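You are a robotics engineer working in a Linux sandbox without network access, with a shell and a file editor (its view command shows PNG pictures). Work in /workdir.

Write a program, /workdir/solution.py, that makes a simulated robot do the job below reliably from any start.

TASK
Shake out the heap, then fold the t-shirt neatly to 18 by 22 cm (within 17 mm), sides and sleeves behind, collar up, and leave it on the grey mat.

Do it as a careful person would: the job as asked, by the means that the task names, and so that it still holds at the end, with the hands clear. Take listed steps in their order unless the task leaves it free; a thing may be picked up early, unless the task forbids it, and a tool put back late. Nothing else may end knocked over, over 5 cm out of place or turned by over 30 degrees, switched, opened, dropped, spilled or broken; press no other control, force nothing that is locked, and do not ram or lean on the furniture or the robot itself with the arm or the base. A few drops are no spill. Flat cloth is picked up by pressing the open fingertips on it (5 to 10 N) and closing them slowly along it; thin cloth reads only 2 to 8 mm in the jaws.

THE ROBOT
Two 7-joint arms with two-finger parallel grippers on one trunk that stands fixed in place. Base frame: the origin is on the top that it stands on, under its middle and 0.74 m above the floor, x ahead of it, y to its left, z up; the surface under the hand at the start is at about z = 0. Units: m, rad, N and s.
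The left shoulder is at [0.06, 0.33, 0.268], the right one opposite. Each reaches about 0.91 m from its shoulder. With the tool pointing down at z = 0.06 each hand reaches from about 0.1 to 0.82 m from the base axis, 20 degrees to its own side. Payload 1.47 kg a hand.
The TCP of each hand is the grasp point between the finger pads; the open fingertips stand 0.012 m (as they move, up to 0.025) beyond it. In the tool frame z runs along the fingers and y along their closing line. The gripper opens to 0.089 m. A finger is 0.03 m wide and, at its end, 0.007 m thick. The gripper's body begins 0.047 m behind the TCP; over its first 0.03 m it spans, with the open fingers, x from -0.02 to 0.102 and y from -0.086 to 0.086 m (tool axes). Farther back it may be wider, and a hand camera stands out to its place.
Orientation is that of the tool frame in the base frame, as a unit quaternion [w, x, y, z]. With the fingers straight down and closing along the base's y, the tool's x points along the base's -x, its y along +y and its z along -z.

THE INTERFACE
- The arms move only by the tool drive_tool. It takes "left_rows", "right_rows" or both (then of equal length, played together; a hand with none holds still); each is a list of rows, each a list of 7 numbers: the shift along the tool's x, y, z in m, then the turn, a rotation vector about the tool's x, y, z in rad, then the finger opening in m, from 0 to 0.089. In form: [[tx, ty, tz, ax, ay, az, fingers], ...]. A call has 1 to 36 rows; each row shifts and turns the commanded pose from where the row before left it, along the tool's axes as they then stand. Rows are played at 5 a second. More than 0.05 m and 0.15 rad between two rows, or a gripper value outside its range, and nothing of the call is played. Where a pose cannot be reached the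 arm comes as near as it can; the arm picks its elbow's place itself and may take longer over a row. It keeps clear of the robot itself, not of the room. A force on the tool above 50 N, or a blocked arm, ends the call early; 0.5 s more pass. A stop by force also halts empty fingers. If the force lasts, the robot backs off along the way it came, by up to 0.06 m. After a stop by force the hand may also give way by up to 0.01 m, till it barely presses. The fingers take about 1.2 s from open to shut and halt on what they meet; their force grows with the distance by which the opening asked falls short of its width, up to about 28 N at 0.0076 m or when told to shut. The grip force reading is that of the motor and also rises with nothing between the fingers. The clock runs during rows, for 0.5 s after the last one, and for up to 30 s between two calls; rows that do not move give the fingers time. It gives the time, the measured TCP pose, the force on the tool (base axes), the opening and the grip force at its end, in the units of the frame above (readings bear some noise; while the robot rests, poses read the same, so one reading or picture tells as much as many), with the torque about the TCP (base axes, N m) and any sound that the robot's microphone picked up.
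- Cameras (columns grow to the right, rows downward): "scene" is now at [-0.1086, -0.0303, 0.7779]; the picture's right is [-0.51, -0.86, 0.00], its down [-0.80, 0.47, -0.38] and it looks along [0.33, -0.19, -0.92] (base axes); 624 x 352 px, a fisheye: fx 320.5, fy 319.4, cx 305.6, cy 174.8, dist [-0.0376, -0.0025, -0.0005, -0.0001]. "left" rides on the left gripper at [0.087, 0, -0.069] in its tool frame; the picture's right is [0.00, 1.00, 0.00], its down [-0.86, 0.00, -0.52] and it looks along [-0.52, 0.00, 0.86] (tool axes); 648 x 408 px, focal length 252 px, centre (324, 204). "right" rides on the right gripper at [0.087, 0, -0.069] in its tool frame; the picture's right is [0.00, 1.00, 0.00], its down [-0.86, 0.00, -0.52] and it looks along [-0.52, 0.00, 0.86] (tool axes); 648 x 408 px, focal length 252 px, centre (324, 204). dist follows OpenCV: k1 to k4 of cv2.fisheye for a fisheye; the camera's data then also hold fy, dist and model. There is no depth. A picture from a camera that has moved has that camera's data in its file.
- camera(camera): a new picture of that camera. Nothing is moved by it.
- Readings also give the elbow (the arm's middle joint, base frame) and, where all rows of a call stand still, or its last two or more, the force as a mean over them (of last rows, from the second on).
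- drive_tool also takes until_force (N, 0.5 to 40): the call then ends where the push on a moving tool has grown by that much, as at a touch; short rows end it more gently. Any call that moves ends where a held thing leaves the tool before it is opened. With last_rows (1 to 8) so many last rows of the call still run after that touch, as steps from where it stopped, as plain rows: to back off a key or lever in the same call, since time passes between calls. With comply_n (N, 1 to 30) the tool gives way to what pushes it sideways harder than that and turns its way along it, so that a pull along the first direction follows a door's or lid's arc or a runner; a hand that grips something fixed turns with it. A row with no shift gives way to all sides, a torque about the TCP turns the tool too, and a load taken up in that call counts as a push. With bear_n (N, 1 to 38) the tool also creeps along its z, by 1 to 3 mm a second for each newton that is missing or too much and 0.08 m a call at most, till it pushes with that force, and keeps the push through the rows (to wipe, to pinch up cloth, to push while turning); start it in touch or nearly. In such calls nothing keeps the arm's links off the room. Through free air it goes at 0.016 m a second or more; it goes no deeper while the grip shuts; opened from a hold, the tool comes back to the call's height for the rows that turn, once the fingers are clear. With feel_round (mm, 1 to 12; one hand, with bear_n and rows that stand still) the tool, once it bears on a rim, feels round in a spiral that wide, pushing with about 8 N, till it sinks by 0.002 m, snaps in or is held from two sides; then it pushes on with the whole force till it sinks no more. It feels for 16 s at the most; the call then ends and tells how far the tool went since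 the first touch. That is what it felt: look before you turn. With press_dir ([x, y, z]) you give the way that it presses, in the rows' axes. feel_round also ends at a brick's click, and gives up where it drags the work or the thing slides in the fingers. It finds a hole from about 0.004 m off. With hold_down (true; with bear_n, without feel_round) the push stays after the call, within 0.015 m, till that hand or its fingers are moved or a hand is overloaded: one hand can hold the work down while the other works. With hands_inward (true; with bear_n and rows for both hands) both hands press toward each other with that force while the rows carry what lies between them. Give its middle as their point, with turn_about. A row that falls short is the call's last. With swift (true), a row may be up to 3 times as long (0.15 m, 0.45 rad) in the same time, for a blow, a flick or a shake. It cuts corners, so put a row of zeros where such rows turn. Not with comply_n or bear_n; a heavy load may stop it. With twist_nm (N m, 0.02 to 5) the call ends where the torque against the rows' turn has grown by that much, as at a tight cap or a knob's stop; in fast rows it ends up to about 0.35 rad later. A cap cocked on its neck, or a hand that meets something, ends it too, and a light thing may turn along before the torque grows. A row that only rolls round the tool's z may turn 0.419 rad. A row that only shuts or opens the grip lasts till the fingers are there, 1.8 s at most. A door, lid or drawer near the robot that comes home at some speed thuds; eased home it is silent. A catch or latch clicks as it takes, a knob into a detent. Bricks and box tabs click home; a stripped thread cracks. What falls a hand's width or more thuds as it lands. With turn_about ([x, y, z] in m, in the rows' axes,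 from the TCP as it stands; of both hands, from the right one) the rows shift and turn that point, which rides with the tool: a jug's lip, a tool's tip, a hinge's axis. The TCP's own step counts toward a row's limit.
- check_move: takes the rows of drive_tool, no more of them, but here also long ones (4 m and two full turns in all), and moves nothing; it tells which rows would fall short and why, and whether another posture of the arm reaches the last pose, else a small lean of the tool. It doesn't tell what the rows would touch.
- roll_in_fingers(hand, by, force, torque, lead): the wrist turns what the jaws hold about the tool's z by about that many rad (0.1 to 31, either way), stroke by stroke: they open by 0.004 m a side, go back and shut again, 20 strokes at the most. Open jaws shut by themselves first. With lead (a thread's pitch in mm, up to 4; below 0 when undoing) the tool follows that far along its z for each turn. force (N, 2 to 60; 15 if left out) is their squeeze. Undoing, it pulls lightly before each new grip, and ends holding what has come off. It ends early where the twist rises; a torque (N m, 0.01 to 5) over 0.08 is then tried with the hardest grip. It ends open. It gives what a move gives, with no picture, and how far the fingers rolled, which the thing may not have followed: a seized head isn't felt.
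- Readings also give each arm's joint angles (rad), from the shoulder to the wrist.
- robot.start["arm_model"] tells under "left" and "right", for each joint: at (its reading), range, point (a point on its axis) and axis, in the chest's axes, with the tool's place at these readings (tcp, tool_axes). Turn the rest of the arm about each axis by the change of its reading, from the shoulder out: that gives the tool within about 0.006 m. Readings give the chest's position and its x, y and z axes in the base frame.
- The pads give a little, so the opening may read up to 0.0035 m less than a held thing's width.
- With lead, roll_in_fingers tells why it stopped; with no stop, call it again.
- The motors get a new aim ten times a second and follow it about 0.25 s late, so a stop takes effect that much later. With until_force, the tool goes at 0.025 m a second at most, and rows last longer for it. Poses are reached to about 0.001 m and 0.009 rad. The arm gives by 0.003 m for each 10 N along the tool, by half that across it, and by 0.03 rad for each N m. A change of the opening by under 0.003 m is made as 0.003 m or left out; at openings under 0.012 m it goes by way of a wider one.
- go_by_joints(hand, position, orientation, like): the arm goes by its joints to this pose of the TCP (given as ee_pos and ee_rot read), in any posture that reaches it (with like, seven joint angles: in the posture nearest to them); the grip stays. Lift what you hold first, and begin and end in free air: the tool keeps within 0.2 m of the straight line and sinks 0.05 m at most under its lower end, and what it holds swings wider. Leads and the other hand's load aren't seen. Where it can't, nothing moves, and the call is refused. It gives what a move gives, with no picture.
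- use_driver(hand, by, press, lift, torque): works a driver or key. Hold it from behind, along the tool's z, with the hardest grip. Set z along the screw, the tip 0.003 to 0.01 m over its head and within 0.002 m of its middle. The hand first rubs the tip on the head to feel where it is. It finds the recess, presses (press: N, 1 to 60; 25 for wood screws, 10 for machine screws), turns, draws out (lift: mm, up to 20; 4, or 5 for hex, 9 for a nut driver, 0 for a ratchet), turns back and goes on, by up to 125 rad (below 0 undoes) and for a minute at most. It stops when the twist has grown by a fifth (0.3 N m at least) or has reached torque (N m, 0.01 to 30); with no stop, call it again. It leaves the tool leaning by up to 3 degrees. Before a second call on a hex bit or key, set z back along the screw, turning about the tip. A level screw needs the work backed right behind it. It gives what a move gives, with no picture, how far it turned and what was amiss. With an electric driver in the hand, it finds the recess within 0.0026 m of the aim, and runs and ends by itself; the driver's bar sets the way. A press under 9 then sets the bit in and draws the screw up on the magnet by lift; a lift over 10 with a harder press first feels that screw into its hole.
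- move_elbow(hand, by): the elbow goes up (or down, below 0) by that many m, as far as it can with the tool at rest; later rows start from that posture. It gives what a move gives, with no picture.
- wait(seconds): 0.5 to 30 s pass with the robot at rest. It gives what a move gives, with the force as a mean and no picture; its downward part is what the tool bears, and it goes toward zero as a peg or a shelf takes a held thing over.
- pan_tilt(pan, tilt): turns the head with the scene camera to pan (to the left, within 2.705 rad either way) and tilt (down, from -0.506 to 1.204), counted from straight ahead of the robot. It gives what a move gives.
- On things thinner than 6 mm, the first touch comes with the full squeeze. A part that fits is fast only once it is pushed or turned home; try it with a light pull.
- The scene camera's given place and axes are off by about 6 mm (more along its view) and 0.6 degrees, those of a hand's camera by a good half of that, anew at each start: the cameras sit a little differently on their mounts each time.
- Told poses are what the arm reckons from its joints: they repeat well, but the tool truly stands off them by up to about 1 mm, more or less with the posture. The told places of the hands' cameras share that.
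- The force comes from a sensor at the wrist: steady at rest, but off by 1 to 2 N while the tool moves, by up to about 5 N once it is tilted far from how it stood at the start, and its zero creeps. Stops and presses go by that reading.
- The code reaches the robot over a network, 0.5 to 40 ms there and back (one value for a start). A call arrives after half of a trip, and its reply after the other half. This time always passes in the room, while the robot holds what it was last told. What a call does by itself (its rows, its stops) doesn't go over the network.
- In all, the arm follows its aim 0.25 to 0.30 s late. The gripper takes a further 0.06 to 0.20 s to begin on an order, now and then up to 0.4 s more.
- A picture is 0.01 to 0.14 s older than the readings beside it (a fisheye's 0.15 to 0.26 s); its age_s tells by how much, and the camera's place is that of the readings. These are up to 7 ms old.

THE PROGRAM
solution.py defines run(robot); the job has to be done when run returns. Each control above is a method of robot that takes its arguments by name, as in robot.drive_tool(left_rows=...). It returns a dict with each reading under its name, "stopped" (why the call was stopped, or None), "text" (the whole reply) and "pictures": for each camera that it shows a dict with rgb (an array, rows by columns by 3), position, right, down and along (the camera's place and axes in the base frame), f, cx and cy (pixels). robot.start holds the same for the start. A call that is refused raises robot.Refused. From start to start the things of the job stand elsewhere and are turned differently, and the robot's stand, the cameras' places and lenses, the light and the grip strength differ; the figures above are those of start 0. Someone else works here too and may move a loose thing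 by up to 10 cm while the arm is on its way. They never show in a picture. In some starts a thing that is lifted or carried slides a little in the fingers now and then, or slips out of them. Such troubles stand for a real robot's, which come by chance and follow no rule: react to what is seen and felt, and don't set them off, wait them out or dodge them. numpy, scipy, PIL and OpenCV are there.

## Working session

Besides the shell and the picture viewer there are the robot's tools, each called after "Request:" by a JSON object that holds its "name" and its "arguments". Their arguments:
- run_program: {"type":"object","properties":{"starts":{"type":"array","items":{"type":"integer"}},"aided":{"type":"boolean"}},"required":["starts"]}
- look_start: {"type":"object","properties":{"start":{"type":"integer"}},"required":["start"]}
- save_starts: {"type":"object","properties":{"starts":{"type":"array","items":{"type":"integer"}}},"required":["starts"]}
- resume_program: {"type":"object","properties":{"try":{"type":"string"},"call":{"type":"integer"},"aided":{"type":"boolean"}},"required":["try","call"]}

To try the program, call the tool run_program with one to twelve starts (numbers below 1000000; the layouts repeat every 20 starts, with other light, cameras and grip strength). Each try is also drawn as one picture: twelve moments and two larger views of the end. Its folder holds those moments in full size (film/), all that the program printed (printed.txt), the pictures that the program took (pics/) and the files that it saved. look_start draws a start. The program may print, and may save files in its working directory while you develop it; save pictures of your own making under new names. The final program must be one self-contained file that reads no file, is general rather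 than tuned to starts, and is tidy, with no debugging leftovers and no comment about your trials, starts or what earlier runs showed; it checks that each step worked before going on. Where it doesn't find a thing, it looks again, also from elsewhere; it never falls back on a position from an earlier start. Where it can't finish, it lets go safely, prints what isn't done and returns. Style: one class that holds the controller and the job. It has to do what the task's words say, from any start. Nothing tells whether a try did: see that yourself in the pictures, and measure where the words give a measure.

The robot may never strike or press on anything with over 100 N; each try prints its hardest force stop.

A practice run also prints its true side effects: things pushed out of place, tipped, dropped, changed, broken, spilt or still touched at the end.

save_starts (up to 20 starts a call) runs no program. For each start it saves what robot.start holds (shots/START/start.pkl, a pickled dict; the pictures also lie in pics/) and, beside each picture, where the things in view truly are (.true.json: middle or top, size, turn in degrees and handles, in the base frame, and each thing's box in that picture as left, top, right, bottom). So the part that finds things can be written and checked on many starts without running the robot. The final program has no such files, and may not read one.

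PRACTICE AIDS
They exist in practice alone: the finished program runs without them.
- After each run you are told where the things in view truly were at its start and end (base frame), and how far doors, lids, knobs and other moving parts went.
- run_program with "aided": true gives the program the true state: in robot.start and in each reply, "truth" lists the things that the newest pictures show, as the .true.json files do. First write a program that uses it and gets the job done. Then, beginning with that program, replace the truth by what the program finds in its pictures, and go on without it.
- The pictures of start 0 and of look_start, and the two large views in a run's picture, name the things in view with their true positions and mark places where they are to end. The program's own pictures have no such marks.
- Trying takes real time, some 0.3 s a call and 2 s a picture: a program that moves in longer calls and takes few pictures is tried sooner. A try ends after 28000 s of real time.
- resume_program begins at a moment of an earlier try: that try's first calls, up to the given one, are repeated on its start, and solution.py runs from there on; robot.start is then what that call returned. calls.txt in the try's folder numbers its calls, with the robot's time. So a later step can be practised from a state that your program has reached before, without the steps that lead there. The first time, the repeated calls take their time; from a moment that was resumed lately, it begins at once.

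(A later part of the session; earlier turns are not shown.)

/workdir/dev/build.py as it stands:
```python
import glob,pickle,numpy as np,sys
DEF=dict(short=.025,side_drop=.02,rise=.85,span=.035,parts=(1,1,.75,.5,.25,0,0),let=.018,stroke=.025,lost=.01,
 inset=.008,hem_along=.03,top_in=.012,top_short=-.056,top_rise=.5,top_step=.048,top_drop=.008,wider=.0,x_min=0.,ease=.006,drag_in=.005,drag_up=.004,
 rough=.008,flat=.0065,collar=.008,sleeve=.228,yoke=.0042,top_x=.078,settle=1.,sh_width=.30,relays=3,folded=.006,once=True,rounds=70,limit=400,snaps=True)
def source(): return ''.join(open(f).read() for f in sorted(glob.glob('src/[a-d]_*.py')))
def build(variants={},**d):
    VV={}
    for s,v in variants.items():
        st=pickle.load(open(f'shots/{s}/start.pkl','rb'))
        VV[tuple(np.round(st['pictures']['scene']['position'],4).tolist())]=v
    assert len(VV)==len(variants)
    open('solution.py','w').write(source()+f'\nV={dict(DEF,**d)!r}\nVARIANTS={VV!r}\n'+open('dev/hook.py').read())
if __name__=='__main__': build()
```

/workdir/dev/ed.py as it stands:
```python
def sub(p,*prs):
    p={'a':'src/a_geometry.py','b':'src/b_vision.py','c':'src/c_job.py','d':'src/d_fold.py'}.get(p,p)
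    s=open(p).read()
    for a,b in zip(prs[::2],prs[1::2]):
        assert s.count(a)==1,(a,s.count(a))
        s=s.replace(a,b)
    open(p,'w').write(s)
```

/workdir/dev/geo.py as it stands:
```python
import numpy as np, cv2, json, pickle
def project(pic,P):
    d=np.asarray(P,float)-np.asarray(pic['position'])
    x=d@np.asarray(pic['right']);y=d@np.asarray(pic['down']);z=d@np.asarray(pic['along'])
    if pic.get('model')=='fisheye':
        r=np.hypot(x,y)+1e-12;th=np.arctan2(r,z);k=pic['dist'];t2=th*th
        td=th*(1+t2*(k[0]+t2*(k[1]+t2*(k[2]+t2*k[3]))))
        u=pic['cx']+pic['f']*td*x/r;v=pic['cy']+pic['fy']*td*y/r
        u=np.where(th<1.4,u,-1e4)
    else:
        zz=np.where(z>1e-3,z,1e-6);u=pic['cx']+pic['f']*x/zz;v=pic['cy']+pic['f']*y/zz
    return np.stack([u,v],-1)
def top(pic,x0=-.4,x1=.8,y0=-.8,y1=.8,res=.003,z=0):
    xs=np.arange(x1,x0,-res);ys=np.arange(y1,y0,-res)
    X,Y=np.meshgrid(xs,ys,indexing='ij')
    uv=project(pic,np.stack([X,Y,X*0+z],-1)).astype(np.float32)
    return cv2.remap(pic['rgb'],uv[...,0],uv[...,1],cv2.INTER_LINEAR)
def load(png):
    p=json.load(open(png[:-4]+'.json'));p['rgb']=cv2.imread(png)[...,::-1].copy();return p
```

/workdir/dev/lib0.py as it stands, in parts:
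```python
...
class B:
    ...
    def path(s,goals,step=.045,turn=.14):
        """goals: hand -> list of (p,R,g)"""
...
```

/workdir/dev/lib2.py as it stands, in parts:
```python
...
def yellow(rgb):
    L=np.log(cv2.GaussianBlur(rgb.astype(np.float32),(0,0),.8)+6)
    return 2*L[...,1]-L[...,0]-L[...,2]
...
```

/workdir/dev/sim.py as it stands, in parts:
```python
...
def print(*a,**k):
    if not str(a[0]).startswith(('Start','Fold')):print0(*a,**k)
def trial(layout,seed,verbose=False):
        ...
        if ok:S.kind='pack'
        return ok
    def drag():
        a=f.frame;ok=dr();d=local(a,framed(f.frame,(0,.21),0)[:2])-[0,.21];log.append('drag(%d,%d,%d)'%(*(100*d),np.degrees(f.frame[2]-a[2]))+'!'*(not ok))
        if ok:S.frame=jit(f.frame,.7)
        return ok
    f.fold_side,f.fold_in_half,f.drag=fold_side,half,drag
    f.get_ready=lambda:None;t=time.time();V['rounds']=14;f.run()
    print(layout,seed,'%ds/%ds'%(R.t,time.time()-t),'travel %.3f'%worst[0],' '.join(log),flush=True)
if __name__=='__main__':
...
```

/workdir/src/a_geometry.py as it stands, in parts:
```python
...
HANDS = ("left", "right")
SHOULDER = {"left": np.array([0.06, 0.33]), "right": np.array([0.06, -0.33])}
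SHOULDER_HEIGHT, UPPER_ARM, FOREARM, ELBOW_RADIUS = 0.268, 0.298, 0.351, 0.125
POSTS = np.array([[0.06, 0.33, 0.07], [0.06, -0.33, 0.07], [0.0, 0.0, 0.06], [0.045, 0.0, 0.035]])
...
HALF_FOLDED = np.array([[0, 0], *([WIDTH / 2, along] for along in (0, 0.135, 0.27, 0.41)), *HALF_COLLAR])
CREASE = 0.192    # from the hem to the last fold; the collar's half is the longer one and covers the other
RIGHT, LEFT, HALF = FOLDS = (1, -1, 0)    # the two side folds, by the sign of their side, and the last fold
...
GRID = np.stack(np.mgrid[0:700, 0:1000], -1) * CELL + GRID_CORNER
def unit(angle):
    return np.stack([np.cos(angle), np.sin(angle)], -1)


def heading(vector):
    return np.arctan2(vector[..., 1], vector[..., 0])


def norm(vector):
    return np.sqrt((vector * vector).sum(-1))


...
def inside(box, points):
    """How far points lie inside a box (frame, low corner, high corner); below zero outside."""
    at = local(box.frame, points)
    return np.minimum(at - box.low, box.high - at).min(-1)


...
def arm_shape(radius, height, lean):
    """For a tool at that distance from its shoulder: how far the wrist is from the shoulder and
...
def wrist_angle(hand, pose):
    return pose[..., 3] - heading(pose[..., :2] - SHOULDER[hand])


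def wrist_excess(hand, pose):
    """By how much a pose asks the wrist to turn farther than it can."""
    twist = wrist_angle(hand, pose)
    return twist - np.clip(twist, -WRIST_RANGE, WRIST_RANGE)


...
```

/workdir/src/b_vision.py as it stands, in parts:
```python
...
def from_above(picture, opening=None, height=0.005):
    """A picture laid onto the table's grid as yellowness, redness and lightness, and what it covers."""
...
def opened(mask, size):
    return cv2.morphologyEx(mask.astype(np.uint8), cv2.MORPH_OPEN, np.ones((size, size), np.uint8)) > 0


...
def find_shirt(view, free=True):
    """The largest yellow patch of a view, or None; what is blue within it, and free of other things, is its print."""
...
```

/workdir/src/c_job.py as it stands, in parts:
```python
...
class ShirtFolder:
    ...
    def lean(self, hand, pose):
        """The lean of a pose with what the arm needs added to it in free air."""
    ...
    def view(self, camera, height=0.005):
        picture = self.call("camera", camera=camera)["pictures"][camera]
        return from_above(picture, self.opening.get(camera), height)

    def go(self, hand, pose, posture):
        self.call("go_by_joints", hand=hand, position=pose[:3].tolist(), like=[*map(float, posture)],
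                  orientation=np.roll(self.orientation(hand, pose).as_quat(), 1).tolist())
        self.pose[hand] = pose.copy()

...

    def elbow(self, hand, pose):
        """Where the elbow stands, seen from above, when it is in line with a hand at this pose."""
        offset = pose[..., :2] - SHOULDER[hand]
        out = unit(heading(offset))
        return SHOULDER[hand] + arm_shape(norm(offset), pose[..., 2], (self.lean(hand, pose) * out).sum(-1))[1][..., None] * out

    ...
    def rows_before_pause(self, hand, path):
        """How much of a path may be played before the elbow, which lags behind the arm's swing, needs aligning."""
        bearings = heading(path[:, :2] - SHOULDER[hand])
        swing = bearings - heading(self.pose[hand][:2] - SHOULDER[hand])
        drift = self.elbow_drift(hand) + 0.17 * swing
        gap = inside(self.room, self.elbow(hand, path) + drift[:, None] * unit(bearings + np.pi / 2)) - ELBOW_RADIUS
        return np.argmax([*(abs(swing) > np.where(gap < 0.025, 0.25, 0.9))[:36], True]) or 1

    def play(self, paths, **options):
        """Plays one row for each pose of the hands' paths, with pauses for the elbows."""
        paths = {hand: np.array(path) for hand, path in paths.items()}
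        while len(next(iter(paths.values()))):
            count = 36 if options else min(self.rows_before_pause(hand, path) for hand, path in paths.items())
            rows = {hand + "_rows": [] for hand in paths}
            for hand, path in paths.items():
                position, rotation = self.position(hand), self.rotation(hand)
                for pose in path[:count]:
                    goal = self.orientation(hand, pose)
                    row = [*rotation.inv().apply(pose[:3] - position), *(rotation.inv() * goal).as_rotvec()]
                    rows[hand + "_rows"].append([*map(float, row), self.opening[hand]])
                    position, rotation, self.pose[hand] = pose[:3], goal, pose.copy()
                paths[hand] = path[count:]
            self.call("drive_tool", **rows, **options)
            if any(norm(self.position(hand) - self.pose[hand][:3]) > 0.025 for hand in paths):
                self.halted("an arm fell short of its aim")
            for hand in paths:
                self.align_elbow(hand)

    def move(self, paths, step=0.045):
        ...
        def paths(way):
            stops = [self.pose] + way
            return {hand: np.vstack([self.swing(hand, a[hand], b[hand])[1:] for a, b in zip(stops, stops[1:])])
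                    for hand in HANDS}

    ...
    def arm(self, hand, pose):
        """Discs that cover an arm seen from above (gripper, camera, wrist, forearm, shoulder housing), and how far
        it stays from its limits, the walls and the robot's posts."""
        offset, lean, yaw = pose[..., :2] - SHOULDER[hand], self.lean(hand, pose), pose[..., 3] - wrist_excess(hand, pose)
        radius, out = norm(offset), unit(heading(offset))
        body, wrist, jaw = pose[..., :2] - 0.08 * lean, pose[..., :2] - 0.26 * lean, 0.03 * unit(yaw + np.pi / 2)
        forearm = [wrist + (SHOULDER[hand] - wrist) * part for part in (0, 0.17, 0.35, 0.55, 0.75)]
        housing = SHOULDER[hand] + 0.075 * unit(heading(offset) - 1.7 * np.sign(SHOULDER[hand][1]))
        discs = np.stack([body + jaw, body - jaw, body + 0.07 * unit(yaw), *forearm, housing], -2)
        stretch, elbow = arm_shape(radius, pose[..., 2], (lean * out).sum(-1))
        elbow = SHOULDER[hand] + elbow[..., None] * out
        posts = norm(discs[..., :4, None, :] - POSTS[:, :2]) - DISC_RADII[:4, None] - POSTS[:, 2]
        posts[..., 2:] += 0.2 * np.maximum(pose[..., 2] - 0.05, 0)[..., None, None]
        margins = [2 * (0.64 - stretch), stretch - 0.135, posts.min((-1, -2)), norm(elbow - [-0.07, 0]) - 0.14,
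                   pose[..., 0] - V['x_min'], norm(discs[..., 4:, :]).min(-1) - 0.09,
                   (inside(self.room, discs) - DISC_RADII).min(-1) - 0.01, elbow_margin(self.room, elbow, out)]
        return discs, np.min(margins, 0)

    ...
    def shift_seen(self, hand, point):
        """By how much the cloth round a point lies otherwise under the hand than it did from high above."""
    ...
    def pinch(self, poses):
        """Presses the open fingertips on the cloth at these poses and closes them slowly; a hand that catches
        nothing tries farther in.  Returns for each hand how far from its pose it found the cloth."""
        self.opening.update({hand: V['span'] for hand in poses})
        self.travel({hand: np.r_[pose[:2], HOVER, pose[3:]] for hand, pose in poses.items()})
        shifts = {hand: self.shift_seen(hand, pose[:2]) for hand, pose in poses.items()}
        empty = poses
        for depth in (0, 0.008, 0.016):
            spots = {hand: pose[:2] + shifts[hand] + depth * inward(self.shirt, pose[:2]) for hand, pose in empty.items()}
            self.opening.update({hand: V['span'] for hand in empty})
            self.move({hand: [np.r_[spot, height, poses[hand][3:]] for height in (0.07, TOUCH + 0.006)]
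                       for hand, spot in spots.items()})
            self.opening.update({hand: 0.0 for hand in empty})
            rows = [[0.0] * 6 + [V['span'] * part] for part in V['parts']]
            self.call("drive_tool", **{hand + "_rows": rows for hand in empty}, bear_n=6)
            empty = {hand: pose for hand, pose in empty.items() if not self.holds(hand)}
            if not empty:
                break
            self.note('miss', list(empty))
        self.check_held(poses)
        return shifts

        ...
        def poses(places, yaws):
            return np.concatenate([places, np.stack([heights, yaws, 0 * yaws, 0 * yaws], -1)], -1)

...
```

```bash
cd /workdir; sed -n 1,70p dev/mock.py | cut -c1-260; echo ----; cat dev/off.py; echo ----; cat dev/fin.py; echo; cat dev/lk.py | head -30
```

```text
# kinematic mock with a scripted flat shirt: finds exceptions and over-long rows
exec(open('dev/off.py').read())
class Robot:
    class Refused(Exception):pass
    def __init__(s):
        s.p={h:REST[h][:3].copy() for h in HANDS};s.r={h:Rotation.from_euler('x',np.pi) for h in HANDS};s.o={h:.089 for h in HANDS};s.t=0;s.start=s.reply()
    def reply(s):
        d=dict(stopped=None,time=s.t)
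        for h in HANDS:
            d[h+'_ee_pos']=s.p[h].tolist();d[h+'_ee_rot']=np.roll(s.r[h].as_quat(),1).tolist();d[h+'_opening']=max(s.o[h],.003)
            d[h+'_ft_force']=[0,0,0];d[h+'_joint angles']=[0]*7;d[h+'_elbow']=[*SHOULDER[h],.5]
        return d
    def drive_tool(s,left_rows=None,right_rows=None,swift=False,**k):
        if left_rows and right_rows: assert len(left_rows)==len(right_rows)
        for h,rows in zip(HANDS,(left_rows,right_rows)):
            if not rows:continue
            assert 1<=len(rows)<=36,len(rows);n=len(rows)
            for r in rows:
                r=np.array(r);assert norm(r[:3])<=.05*(3 if swift else 1) and norm(r[3:6])<=.15*(3 if swift else 1),r
                s.p[h]=s.p[h]+s.r[h].apply(r[:3]);s.r[h]=s.r[h]*Rotation.from_rotvec(r[3:6]);s.o[h]=r[6]
        s.t+=n*.2+.5;return s.reply()
    def go_by_joints(s,hand,position,orientation,like):
        s.p[hand]=np.array(position);s.r[hand]=Rotation.from_quat(np.roll(orientation,-1));return s.reply()
    def pan_tilt(s,**k):return s.reply()
    def wait(s,**k):return s.reply()
def poly_view(P):
    m=cv2.fillPoly(np.zeros(GRID.shape[:2],np.uint8),[np.int32((P-GRID_CORNER)/CELL+.5)[:,::-1]],1)
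    z=np.zeros(m.shape,np.float32);return SimpleNamespace(yellow=np.float32(m),red=z,light=z,seen=z==0)
def make(layout):
    f=setup(layout);f.robot=Robot();f.reading=f.robot.start;f.snap=lambda *a:None
    f.note=lambda *a:print('  t%.1f'%f.reading['time'],*[str(x).replace('\n','') for x in a])
    f.view=lambda *a:poly_view(f.poly);f.note_clutter=lambda *a:None
    return f
if __name__=='__main__':
    f=make(1);fr=np.array([.16,0.,0.1]);P=OUTLINE.copy();f.poly=place(fr,P);f.expected=np.array([.4,0])
    fs=f.fold_side
    def fold_side(frame,side,line):
        fs(frame,side,line);P[:,0]=side*np.minimum(side*P[:,0],line);f.poly=place(fr,P)
    f.fold_side=fold_side
    t=time.time();print(f.next_step(),time.time()-t)
    f.poly=place(fr+[.05,-.1,.4],OUTLINE);s=f.look()
    for up in(0,1):
        t=time.time();print(f.hang_by_shoulders(fr+[.05,-.1,.4],up),time.time()-t)
    t=time.time();f.hang_by_ends(s);print(time.time()-t)
    t=time.time();f.hang_by_tip(s);print(time.time()-t)
    f.let_go()
----
import sys,glob,json,time,pickle,os;sys.path.insert(0,'dev')
from geo import load
from build import DEF
V=dict(DEF)
exec(''.join(open(f).read() for f in sorted(glob.glob('src/[a-d]_*.py'))))
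np.set_printoptions(precision=3,suppress=True,linewidth=170)
MATS={1:(.195,.02,-90),3:(.145,-.13,-90),11:(.195,.12,-90),4:(-.011,-.088,45),14:(.06,-.088,45),0:(.06,-.018,45),2:(.131,-.018,45),9:(.131,.053,45),5:(.202,.053,45)}
NOTE=lambda *a:None
class Fake: start={}
def setup(s):
    f=ShirtFolder(Fake);f.note=lambda *a:print('   ',*a);x,y,a=MATS[s];fr=np.array([x,y,np.radians(a)+np.pi/2])
    B=lambda lo,hi:SimpleNamespace(frame=fr,low=np.array(lo),high=np.array(hi))
    f.mat=B([-.43,-.27],[.43,.27]);f.table=B([-.66,-.29],[.66,.56]);f.room=B([-.66,-.79],[1.16,.56])
    f.set_room(f.mat,f.table,f.room)
    if a<0: f.clutter=(abs(GRID[...,0]-(x+.1))<.11)&(GRID[...,1]>y+.28)&(GRID[...,1]<y+.55);f.from_clutter=distance_from(f.clutter)
    return f
----
# fin.py RUN : the finished packages in the strip's frame
import sys;A=sys.argv[1:];sys.argv=sys.argv[:1]
exec(open('dev/lk.py').read().split("if __name__")[0])
ims=[]
for r in sum([sorted(glob.glob(f'runs/{a}_*')) for a in A],[]):
    F=sorted(f for f in glob.glob(r+'/pics/*.png') if '/000_' not in f)
    for l in open(r+'/log.txt'):
        w=l.split()
        if len(w)<5:continue
        if w[3]=='look':n=int(w[2][1:])
        if w[3]=='refit':fr=np.array(re.search(r'\[(.*?)\]',l)[1].split(),float)
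        if w[3]=='half':h=[float(x) for x in re.findall(r'-?\d+\.\d*',l.split('half')[1])];s0=find_shirt(from_above(load(F[n-1]),.089,.013));top0=local(fr,s0.edge)[:,1].max()
        if w[3]=='final':
            p=load(F[n-1]);s=find_shirt(from_above(p,.089,.017));e=local(fr,s.edge)
            lo=[edge_from(s,fr,(a,.1),[0,-1])[1] for a in(-.075,-.05,0,.05,.075)];hi=[edge_from(s,fr,(a,.1),[0,1])[1] for a in(-.07,0,.07)]
            print(r[5:],'pinch',np.round([h[3],h[1]],3),'top0 %.3f hem %.3f'%(top0,h[4]),'lo',np.round(np.array(lo)*1e3),'min %.0f'%(1e3*e[:,1].min()),'hi',np.round(np.array(hi)*1e3),'x %.0f %.0f'%(1e3*e[:,0].min(),1e3*e[:,0].max()),*w[4:7])
            g=np.stack(np.meshgrid(np.arange(-.12,.12,.0008),np.arange(.24,-.06,-.0008)),-1);q=place(fr,g)
            im=cv2.remap(p['rgb'],project(p,np.dstack([q,q[...,0]*0+.017])),None,1)[...,::-1].copy();y=int((.24-h[4])/.0008);cv2.line(im,(0,y),(300,y),(0,0,255));cv2.putText(im,r[5:],(3,14),0,.5,(0,255,0),1);ims.append(im)
while len(ims)%6:ims.append(ims[0]*0)
cv2.imwrite('pics/s.png',np.vstack([np.hstack(ims[j:j+6]) for j in range(0,len(ims),6)]))

# one row per run: every look, seen from above, centred on the shirt
exec(open('dev/off.py').read())
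import re
def crop(p,c,half=.33,res=.003,z=.005):
    n=int(2*half/res);g=np.stack(np.mgrid[0:n,0:n],-1)*-res+c+half
    return cv2.remap(p['rgb'],project(p,np.dstack([g,g[...,0]*0+z])),None,1)[...,::-1].copy()
if __name__=='__main__':
  res=float(sys.argv[1]);rows=[]
  for r in sys.argv[2:]:
    L=open(r+'/log.txt').read().split('\n');ims=[]
    for i,l in enumerate(L):
        m=re.match(r't(\S+) r\d+ p(\d+) look \[(.*?)\] (\S+) (\d+)',l)
        if not m:continue
        F=sorted(f for f in glob.glob(r+'/pics/*.png') if '/000_' not in f);p=load(F[int(m[2])-1])
        c=np.array(m[3].split(),float);im=crop(p,c,.31,res)
        act=''
        for l2 in L[i+1:]:
            w=l2.split()
            if len(w)<4:continue
            if w[3]=='look':break
            if w[3]=='yoke':act+='y%.1f '%(float(w[-1])*1e3)
            if w[3] in('tip','ends','diagonal','shoulders','setback','side','half','drags'):act+=w[3][:4]+' '
            if w[3] in('tip','ends','diagonal','shoulders','carry'):
                for q in re.findall(r"'(?:left|right)': array\(\[\[?(.*?)\]",l2):
                    q=np.array(q.split(','),float);cv2.circle(im,tuple(np.int32((c+.31-q[:2])/res)[::-1].tolist()),4,(0,0,255),1)
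        cv2.putText(im,'%s t%d'%(r.split('start')[1],float(m[1])),(3,14),0,.5,(0,255,0),1);cv2.putText(im,act,(3,im.shape[0]-5),0,.45,(255,255,255),1);ims.append(im)
    rows.append(ims)
  n=max(map(len,rows));cv2.imwrite('pics/s.png',np.vstack([np.hstack(r+[r[0]*0]*(n-len(r))) for r in rows]))
```

```bash
cd /workdir; cp -r src dev/src_v5; python3 - <<'EOF'
import sys;sys.path.insert(0,'dev')
from ed import sub
s=open('src/c_job.py').read()
a=s.index('    def elbow(self, hand, pose):');b=s.index('    def play(self')
s=s[:a]+'''    def elbow_lag(self, hand, pose):
        """The angle by which the upper arm, as it stands, lags behind the bearing of a hand at this pose."""
        return heading(pose[..., :2] - SHOULDER[hand]) + MIRROR[hand] * self.reading[hand + "_joint angles"][0]

    def align_elbow(self, hand):
        """Takes the elbow back in line with its hand, if that is in free air."""
        pose = self.pose[hand]
        if pose[2] > 0.055 and abs(self.elbow_lag(hand, pose)) > 0.06:
            posture = np.multiply(self.reading[hand + "_joint angles"], [0, 1, 0, 1, 0, 1, 0])
            twist = wrist_angle(hand, pose) - wrist_excess(hand, pose)
            posture[[0, 6]] = MIRROR[hand] * np.array([-heading(pose[:2] - SHOULDER[hand]), twist])
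            with contextlib.suppress(Refusal):
                self.go(hand, pose, posture)

    def elbow_drift(self, hand):
        """How far the elbow stands beside the line from the shoulder to the hand."""
        bearing = heading(self.pose[hand][:2] - SHOULDER[hand])
        return abs((self.reading[hand + "_elbow"][:2] - SHOULDER[hand]) @ unit(bearing + np.pi / 2))

    def safe_rows(self, hand, path):
        """How many poses of a path may be played before the lagging elbow swings toward a wall, or very far."""
        offset = path[:, :2] - SHOULDER[hand]
        out, aside = unit(heading(offset)), unit(heading(offset) + np.pi / 2)
        reach = arm_shape(norm(offset), path[:, 2], (self.lean(hand, path) * out).sum(-1))[1][:, None]
        first, lags = self.elbow_lag(hand, self.pose[hand]), self.elbow_lag(hand, path)
        in_line, *drifted = (inside(self.room, SHOULDER[hand] + reach * out + (0.052 - reach) * np.sin(lag) * aside)
                             - ELBOW_RADIUS for lag in (0, first, lags[:, None]))
        risky = (np.min(drifted, 0) < np.minimum(0.035, in_line - 0.012)) | (abs(lags - first) > 0.9)
        return np.argmax([*risky[:36], True])

'''+s[b:]
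open('src/c_job.py','w').write(s)
sub('c','''            count = 36 if options else min(self.rows_before_pause(hand, path) for hand, path in paths.items())
''','''            for hand, path in paths.items():
                if not options and (self.elbow_drift(hand) > 0.05 or self.safe_rows(hand, path) < len(path[:4])):
                    self.align_elbow(hand)
            count = 36 if options else max(2, min(self.safe_rows(hand, path) for hand, path in paths.items()))
''','''            for hand in paths:
                self.align_elbow(hand)
''','','- 1.7 * np.sign(SHOULDER[hand][1]))','- 1.7 * MIRROR[hand])')
sub('a','SHOULDER_HEIGHT, UPPER','MIRROR = {"left": 1, "right": -1}\nSHOULDER_HEIGHT, UPPER','CREASE = 0.192','CREASE = 0.195')
sub('dev/mock.py',"s.t=0;s.start","s.t=0;s.q={h:0 for h in HANDS};s.n=0;s.start","=[0]*7;","=[s.q[h]]+[0]*6;","s.p[hand]=np.array(position);","s.q[hand]=like[0];s.n+=1;s.t+=1.3;s.p[hand]=np.array(position);")
sub('dev/sim.py',"'travel %.3f'%worst[0]","'aligns',R.n,'travel %.3f'%worst[0]")
EOF
python3 dev/sim.py 14,2 0 &  python3 dev/sim.py 5,3 0; wait; grep -c go_by runs/032*/trace.txt
```

```text
5 0 173s/14s aligns 14 travel 0.024 ti-143 en-15 sh38 side1 drag(7,1,-15) side-1 half
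14 0 161s/14s aligns 12 travel -0.009 ti-145 en-14 sh38 side1 side-1 drag(7,4,-14) half
3 0 162s/6s aligns 0 travel 0.009 ti-119 en5 sh-18 side-1 drag(-7,-2,6) side1 half
2 0 164s/13s aligns 12 travel -0.009 ti-142 en-14 sh38 side1 side-1 drag(8,4,-16) half
runs/032_start110/trace.txt:14
runs/032_start112/trace.txt:9
runs/032_start113/trace.txt:21
runs/032_start115/trace.txt:20
runs/032_start116/trace.txt:27
runs/032_start117/trace.txt:13
runs/032_start118/trace.txt:46
runs/032_start119/trace.txt:13
runs/032_start121/trace.txt:28
runs/032_start123/trace.txt:26
runs/032_start124/trace.txt:21
runs/032_start125/trace.txt:19
```

```bash
cd /workdir; python3 - <<'EOF'
import sys;sys.path.insert(0,'dev')
from ed import sub
sub('c','''        shifts = {hand: self.shift_seen(hand, pose[:2]) for hand, pose in poses.items()}
''','''        for hand in poses:
            if inside(self.room, np.array(self.reading[hand + "_elbow"][:2])) < ELBOW_RADIUS + 0.08:
                self.align_elbow(hand)
        shifts = {hand: self.shift_seen(hand, pose[:2]) for hand, pose in poses.items()}
''')
EOF
cat > dev/pr.py <<'EOF'
import sys;A=sys.argv[1:];sys.argv=sys.argv[:1]
exec(open('dev/lk.py').read().split("if __name__")[0])
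for r in sum([sorted(glob.glob(f'runs/{a}_*')) for a in A],[]):
    F=sorted(f for f in glob.glob(r+'/pics/*.png') if '/000_' not in f)
    for l in open(r+'/log.txt'):
        w=l.split()
        if len(w)<5:continue
        if w[3]=='look':n=int(w[2][1:])
        if w[3] in('final','half'):
            p=load(F[n-1]);v=from_above(p,.089,.017);s=find_shirt(v);ins=s.outside<-.01;m=np.median(v.red[ins&(v.yellow>.28)])
            ring=(s.outside>.01)&(s.outside<.03)&v.seen
            x=v.red[ins]-m
            print(r[5:],w[3],'shirt red %.2f yel %.2f light %.2f'%(m,np.median(v.yellow[ins]),np.median(v.light[ins])),'ring %.2f'%(np.median(v.red[ring])-m),'q',np.round(np.quantile(x,[.001,.02,.05,.08,.12,.2]),2),len(s.print),'rgb',np.median(p['rgb'][150:250,250:400].reshape(-1,3),0))
EOF
python3 dev/pr.py 032 029
```

```text
032_start110 half shirt red 1.08 yel 0.60 light 5.17 ring -0.81 q [-0.19 -0.11 -0.08 -0.06 -0.05 -0.04] 0 rgb [180. 138.  77.]
032_start110 final shirt red 1.04 yel 0.58 light 5.19 ring -0.78 q [-1.35 -1.33 -1.32 -1.28 -1.03 -0.17] 864 rgb [137. 121.  88.]
032_start112 half shirt red 1.06 yel 0.60 light 5.03 ring -0.84 q [-0.11 -0.08 -0.07 -0.06 -0.05 -0.04] 0 rgb [132. 124.  77.]
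032_start112 final shirt red 1.01 yel 0.57 light 5.16 ring -0.77 q [-1.35 -1.34 -1.33 -1.31 -1.11 -0.23] 834 rgb [129. 120.  83.]
032_start113 half shirt red 0.86 yel 0.54 light 5.25 ring -0.76 q [-0.16 -0.13 -0.1  -0.08 -0.07 -0.05] 0 rgb [165. 145.  96.]
032_start113 final shirt red 0.70 yel 0.45 light 5.25 ring -0.65 q [-1.16 -1.14 -1.12 -1.07 -0.8  -0.11] 37 rgb [121. 121. 105.]
032_start115 half shirt red 0.99 yel 0.60 light 5.04 ring -0.84 q [-0.17 -0.09 -0.06 -0.05 -0.05 -0.03] 0 rgb [141. 117.  68.]
032_start115 final shirt red 0.95 yel 0.58 light 5.10 ring -0.81 q [-1.41 -1.39 -1.37 -1.33 -1.03 -0.15] 854 rgb [108. 103.  83.]
032_start116 half shirt red 1.07 yel 0.61 light 5.03 ring -0.82 q [-0.18 -0.07 -0.06 -0.05 -0.04 -0.03] 0 rgb [147. 120.  72.]
032_start116 final shirt red 1.05 yel 0.59 light 5.03 ring -0.81 q [-1.43 -1.42 -1.4  -1.35 -1.12 -0.33] 762 rgb [125. 115.  92.]
032_start116 half shirt red 1.06 yel 0.61 light 5.13 ring -0.81 q [-0.16 -0.09 -0.06 -0.05 -0.04 -0.03] 0 rgb [149. 129.  78.]
032_start117 half shirt red 1.06 yel 0.62 light 5.10 ring -0.82 q [-0.11 -0.07 -0.05 -0.05 -0.04 -0.03] 0 rgb [144. 120.  76.]
032_start117 final shirt red 1.06 yel 0.61 light 5.06 ring -0.82 q [-1.42 -1.4  -1.36 -1.28 -0.98 -0.16] 773 rgb [122. 108.  86.]
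032_start118 half shirt red 1.01 yel 0.60 light 5.18 ring -0.79 q [-0.14 -0.09 -0.07 -0.06 -0.05 -0.03] 0 rgb [171. 141.  86.]
032_start118 final shirt red 1.00 yel 0.59 light 5.21 ring -0.80 q [-1.4  -1.38 -1.36 -1.34 -1.05 -0.1 ] 851 rgb [143. 134. 106.]
032_start119 half shirt red 1.08 yel 0.59 light 5.10 ring -0.83 q [-0.2  -0.1  -0.08 -0.07 -0.06 -0.04] 0 rgb [136. 121.  76.]
032_start119 final shirt red 1.06 yel 0.59 light 5.16 ring -0.82 q [-1.44 -1.43 -1.41 -1.34 -0.91 -0.07] 885 rgb [146. 132.  91.]
032_start124 half shirt red 0.93 yel 0.59 light 5.07 ring -0.82 q [-0.11 -0.05 -0.04 -0.04 -0.03 -0.02] 0 rgb [150. 125.  82.]
032_start124 final shirt red 0.93 yel 0.58 light 5.16 ring -0.84 q [-1.47 -1.44 -1.42 -1.35 -0.97 -0.09] 850 rgb [132. 126. 113.]
032_start125 half shirt red 0.92 yel 0.57 light 5.26 ring -0.79 q [-0.2  -0.14 -0.12 -0.1  -0.08 -0.06] 0 rgb [181. 150.  99.]
032_start125 final shirt red 0.84 yel 0.52 light 5.36 ring -0.71 q [-1.24 -1.22 -1.21 -1.16 -0.91 -0.23] 600 rgb [165. 153. 119.]
029_start100 half shirt red 0.81 yel 0.53 light 5.30 ring -0.71 q [-0.22 -0.18 -0.15 -0.13 -0.11 -0.09] 0 rgb [193. 163. 113.]
029_start100 final shirt red 0.81 yel 0.52 light 5.32 ring -0.71 q [-1.25 -1.24 -1.22 -1.2  -1.   -0.17] 723 rgb [162. 154. 133.]
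029_start102 half shirt red 1.07 yel 0.62 light 5.04 ring -0.84 q [-0.16 -0.08 -0.06 -0.05 -0.04 -0.03] 0 rgb [130. 115.  77.]
029_start102 final shirt red 1.04 yel 0.60 light 5.01 ring -0.82 q [-1.43 -1.41 -1.4  -1.38 -1.23 -0.35] 901 rgb [118. 106.  82.]
029_start103 half shirt red 1.15 yel 0.62 light 4.64 ring -0.90 q [-0.15 -0.09 -0.07 -0.07 -0.06 -0.04] 0 rgb [91. 79. 48.]
029_start103 final shirt red 1.12 yel 0.62 light 4.63 ring -0.89 q [-1.55 -1.53 -1.52 -1.48 -1.2  -0.24] 944 rgb [79. 70. 54.]
029_start104 half shirt red 0.98 yel 0.61 light 5.16 ring -0.82 q [-0.16 -0.08 -0.06 -0.05 -0.05 -0.03] 0 rgb [171. 141.  87.]
029_start104 final shirt red 0.88 yel 0.58 light 5.32 ring -0.79 q [-1.37 -1.36 -1.35 -1.27 -0.98 -0.18] 752 rgb [139. 134. 115.]
029_start106 half shirt red 0.98 yel 0.57 light 5.10 ring -0.81 q [-0.12 -0.09 -0.08 -0.07 -0.06 -0.04] 0 rgb [125. 117.  77.]
029_start106 half shirt red 0.89 yel 0.57 light 5.19 ring -0.82 q [-0.11 -0.08 -0.07 -0.06 -0.05 -0.04] 0 rgb [140. 141.  97.]
029_start106 final shirt red 0.97 yel 0.55 light 5.11 ring -0.81 q [-1.4  -1.38 -1.34 -1.25 -0.91 -0.17] 644 rgb [127. 120.  86.]
029_start107 half shirt red 1.07 yel 0.60 light 5.03 ring -0.85 q [-0.11 -0.09 -0.07 -0.07 -0.06 -0.05] 0 rgb [137. 123.  72.]
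029_start107 final shirt red 1.02 yel 0.58 light 5.18 ring -0.78 q [-1.38 -1.37 -1.35 -1.32 -1.08 -0.15] 844 rgb [138. 125.  84.]
029_start108 half shirt red 1.04 yel 0.60 light 5.19 ring -0.82 q [-0.18 -0.14 -0.11 -0.09 -0.06 -0.04] 0 rgb [146. 136.  87.]
029_start108 final shirt red 1.01 yel 0.58 light 5.16 ring -0.79 q [-1.39 -1.37 -1.35 -1.32 -1.09 -0.24] 822 rgb [135. 125.  90.]
029_start109 half shirt red 1.01 yel 0.61 light 5.09 ring -0.84 q [-0.15 -0.07 -0.05 -0.05 -0.04 -0.03] 0 rgb [151. 124.  72.]
029_start109 final shirt red 1.03 yel 0.59 light 5.12 ring -0.82 q [-1.45 -1.43 -1.42 -1.39 -1.19 -0.36] 901 rgb [108. 102.  81.]
029_start111 half shirt red 1.04 yel 0.59 light 5.17 ring -0.82 q [-0.09 -0.06 -0.05 -0.04 -0.03 -0.03] 0 rgb [141. 129.  81.]
029_start111 final shirt red 0.99 yel 0.57 light 5.21 ring -0.78 q [-1.39 -1.36 -1.34 -1.3  -1.04 -0.16] 816 rgb [136. 125.  85.]
029_start114 half shirt red 1.19 yel 0.62 light 5.07 ring -0.82 q [-0.2  -0.1  -0.07 -0.06 -0.05 -0.03] 0 rgb [172. 126.  71.]
029_start114 final shirt red 1.19 yel 0.61 light 5.05 ring -0.83 q [-1.45 -1.43 -1.42 -1.38 -1.12 -0.27] 855 rgb [139. 116.  91.]
```

```bash
cd /workdir; python3 - <<'EOF'
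import sys;sys.path.insert(0,'dev')
from ed import sub
sub('b','''    printed = opened(hull & (yellow | free) & view.seen & (view.red < np.median(view.red[yellow]) - 1.12), 3)
''','''    blue = view.red < np.median(view.red[yellow]) - 1.87 * np.median(view.yellow[yellow])
    printed = opened(hull & (yellow | free) & view.seen & blue, 3)
''')
EOF
cat > dev/pr2.py <<'EOF'
import sys;A=sys.argv[1:];sys.argv=sys.argv[:1]
exec(open('dev/lk.py').read().split("if __name__")[0])
for r in sum([sorted(glob.glob(f'runs/{a}_*')) for a in A],[]):
    F=sorted(f for f in glob.glob(r+'/pics/*.png') if '/000_' not in f);out=[]
    for l in open(r+'/log.txt'):
        m=re.match(r't(\S+) r\d+ p(\d+) look \[(.*?)\] (\S+) (\d+)',l)
        if not m:continue
        v=from_above(load(F[int(m[2])-1]),.089,.005);v.seen&=norm(GRID-np.array(m[3].split(),float))<.35;s=find_shirt(v)
        out.append('%s>%d(%.2f)'%(m[5],len(s.print),np.median(v.yellow[s.mask])) if abs(int(m[5])-len(s.print))>10+.15*int(m[5]) else '.')
    print(r[5:],*out)
EOF
python3 dev/pr2.py 032 & python3 dev/pr2.py 029; wait
```

```text
032_start110 . . . . . . . . .
032_start112 . . . . . . . . . .
032_start113 . 0>146(0.47) 760>910(0.52) . . . . . . 37>948(0.44) 0>918(0.42) 141>218(0.52) 183>234(0.55) 146>228(0.47) . .
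032_start115 . . . . . . . . . . . .
032_start116 . . . . . . . . . . . . . . . . .
032_start117 . . . . . . . . . .
032_start118 . 410>549(0.54) . . . . . . . . . . . . .
032_start119 . . . . . . . . . . .
032_start121 . . . . . . . . . . . . . . .
032_start123 . . . . . . 306>453(0.50) 272>390(0.52) . 595>766(0.53) . . . 603>747(0.54)
032_start124 . . . . . . . . . . . .
032_start125 . . . 738>881(0.52) . . . . . 600>908(0.51)
029_start100 . 12>325(0.46) . . . . . . . . 723>987(0.51)
029_start101 . . . . . . . . . . . . . . . . . . .
029_start102 . . . . . . . . . . . . . . . . . . . .
029_start103 . . . . . . . . . . . . . .
029_start104 . . . . . . . . . . . . . . . . . . . .
029_start105 . . . . . . . . . . . . . . 67>94(0.55) . . . . . .
029_start106 . . . . . . . . . . . 644>753(0.54) . . . . . . .
029_start107 . . . . . . . . . .
029_start108 . . . . . . . . . . . . . . . . . . . . .
029_start109 . . . . . . . . . . . . . . . . . .
029_start111 . . . . . . . . . . . . . . . . . . . .
029_start114 . . . . . . . . . . . . . . . . . .
```

```bash
cd /workdir; grep -n "V\[" src/*.py | cut -c1-200; grep -n "SPAN\|YOKES\|BEARINGS\|PLAIN_POSTURE\|SHOULDER_HEIGHT\|TOLERANCE" src/*.py | cut -c1-120; awk 'length>120{print FILENAME": "FNR": "length}' src/*.py
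```

```text
src/b_vision.py:118:    if error < V['rough'] and shirt.area > 0.12:
src/b_vision.py:127:    if error < (0.006 if face_up else V['yoke']) and shirt.area > (0.06 if face_up else 0.072):
src/c_job.py:18:    return [arc((across, along), (2 * line - across + side * V['short'], along), np.pi / 2, V['side_drop'], V['rise'], count)
src/c_job.py:24:    return [arc((across, along), (across, 2 * (hem + CREASE) - along), 0, V['top_drop'], V['top_rise'], count)
src/c_job.py:257:                   pose[..., 0] - V['x_min'], norm(discs[..., 4:, :]).min(-1) - 0.09,
src/c_job.py:394:        self.opening.update({hand: V['span'] for hand in poses})
src/c_job.py:403:            self.opening.update({hand: V['span'] for hand in empty})
src/c_job.py:407:            rows = [[0.0] * 6 + [V['span'] * part] for part in V['parts']]
src/c_job.py:427:        self.opening.update({hand: V['let'] for hand in hands})
src/c_job.py:429:        step = V['stroke'] * np.r_[onward, 0.25 * norm(np.array(onward)), 0, 0, 0]
src/c_job.py:528:            self.call("wait", seconds=V['settle'])
src/c_job.py:618:        depth = SHOULDERS[0, 1] - V['lost']
src/c_job.py:626:        hold = SimpleNamespace(name="shoulders", depth=depth, width=V['sh_width'], side=RIGHT, headings=(1.55, 4.75), twist=0.5,
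src/d_fold.py:38:        line = side_edge(shirt, frame, -side) + side * (WIDTH + V['wider']) if self.folds else side * (WIDTH + V['wider']) / 2
src/d_fold.py:42:        hem = edge_from(shirt, frame, (0, hem_edge(shirt, frame) + V['hem_along']), [side, 0]) - [side * V['inset'], 0]
src/d_fold.py:51:        points = [(across, top_edge(shirt, frame, across) - V['top_in']) for across in middle + V['top_x'] * np.array([1, -1])]
src/d_fold.py:54:        return self.carry([place_poses(frame, path) for path in paths], -unit(frame[2]), V['top_step'])
src/d_fold.py:64:            points = [edge_from(shirt, frame, start, outward) - V['drag_in'] * np.array(outward) for start in starts]
src/d_fold.py:72:            poses[:, 1:, :, 2] += V['drag_up']
src/d_fold.py:141:        reach = max(V['sleeve'] - V['ease'] * self.hangs.count("shoulders"), 0.2)
src/d_fold.py:142:        return misfit(shirt, frame, pattern()) < V['flat'] and collars.min() > V['collar'] and sleeves.min() > reach
src/d_fold.py:154:            if part and not face_up and self.in_a_row("shoulders") < V['relays']:
src/d_fold.py:168:            if not faults and V['once']:
src/d_fold.py:174:            if error < V['folded'] and self.fold_on():
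src/d_fold.py:182:        for _ in range(V['rounds']):
src/a_geometry.py:20:SHOULDER_HEIGHT, UPPER_ARM, FOREARM, ELBOW_RADIUS = 0.268, 0.298, 0.351, 0.125
src/a_geometry.py:24:PLAIN_POSTURE = [0.0, 0.0, 0.0, 1.4, 0.0, 1.4, 0.0]
src/a_geometry.py:26:WIDE, SPAN = 0.089, 0.04          # finger openings for looking and for pinching
src/a_geometry.py:31:WIDTH, LENGTH, TOLERANCE = 0.18, 0.22, 0.017
src/a_geometry.py:123:YOKES = [rows[(rows[:, 1] > 0.27) & (side * rows[:, 0] > -0.13)] for side in (RIGHT, LEFT) for row
src/a_geometry.py:134:    up = height + 0.25 * np.cos(lean) - 0.076 * np.sin(lean) - SHOULDER_HEIGHT
src/a_geometry.py:151:BEARINGS = np.linspace(-np.pi, np.pi, 61)
src/b_vision.py:124:    fits = [fit_pattern(shirt, part) for part in (YOKE, *YOKES)]
src/c_job.py:81:        self.elbow_room = {hand: np.full(len(BEARINGS), 0.14) for hand in HANDS}
src/c_job.py:118:        at = np.stack([radius, pose[..., 2], np.interp(heading(offset), BEARINGS, self.elbow_room[hand]
src/c_job.py:139:        self.go(hand, REST[hand], PLAIN_POSTURE)
src/d_fold.py:104:                  max(abs(width - WIDTH), abs(length - LENGTH)) < TOLERANCE - 0.004,
src/d_fold.py:115:        back, out = np.arange(0.01, 0.145, 0.01)[:, None, None], unit(BEARINGS)
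src/a_geometry.py: 123: 123
src/b_vision.py: 39: 123
src/c_job.py: 18: 125
src/c_job.py: 246: 122
src/c_job.py: 402: 122
src/c_job.py: 420: 144
src/c_job.py: 467: 121
src/c_job.py: 506: 131
src/c_job.py: 597: 122
src/c_job.py: 604: 121
src/c_job.py: 626: 128
src/d_fold.py: 38: 126
src/d_fold.py: 51: 127
src/d_fold.py: 69: 136
```

```bash
cd /workdir; python3 dev/lk2.py 8 .0026 032_121 032_123; cat runs/032_start110/printed.txt | head; ls runs/032_start110 runs/032_start110/film; head -5 runs/032_start110/calls.txt | cut -c1-200
```

```text
t279.2 r2313 p45 travel 0.1042 0.0180 t282.9 r2318 p45 end
runs/032_start110:
calls.txt
film
film.png
log.txt
pics
printed.txt
solution.py
trace.txt

runs/032_start110/film:
00_0s.png
01_12s.png
02_26s.png
03_52s.png
04_77s.png
05_95s.png
06_111s.png
07_147s.png
08_171s.png
09_217s.png
10_259s.png
11_283s.png
1 3.8 s go_by_joints
2 7.2 s go_by_joints
3 9.2 s pan_tilt
4 9.2 s camera
5 12.2 s pan_tilt
```

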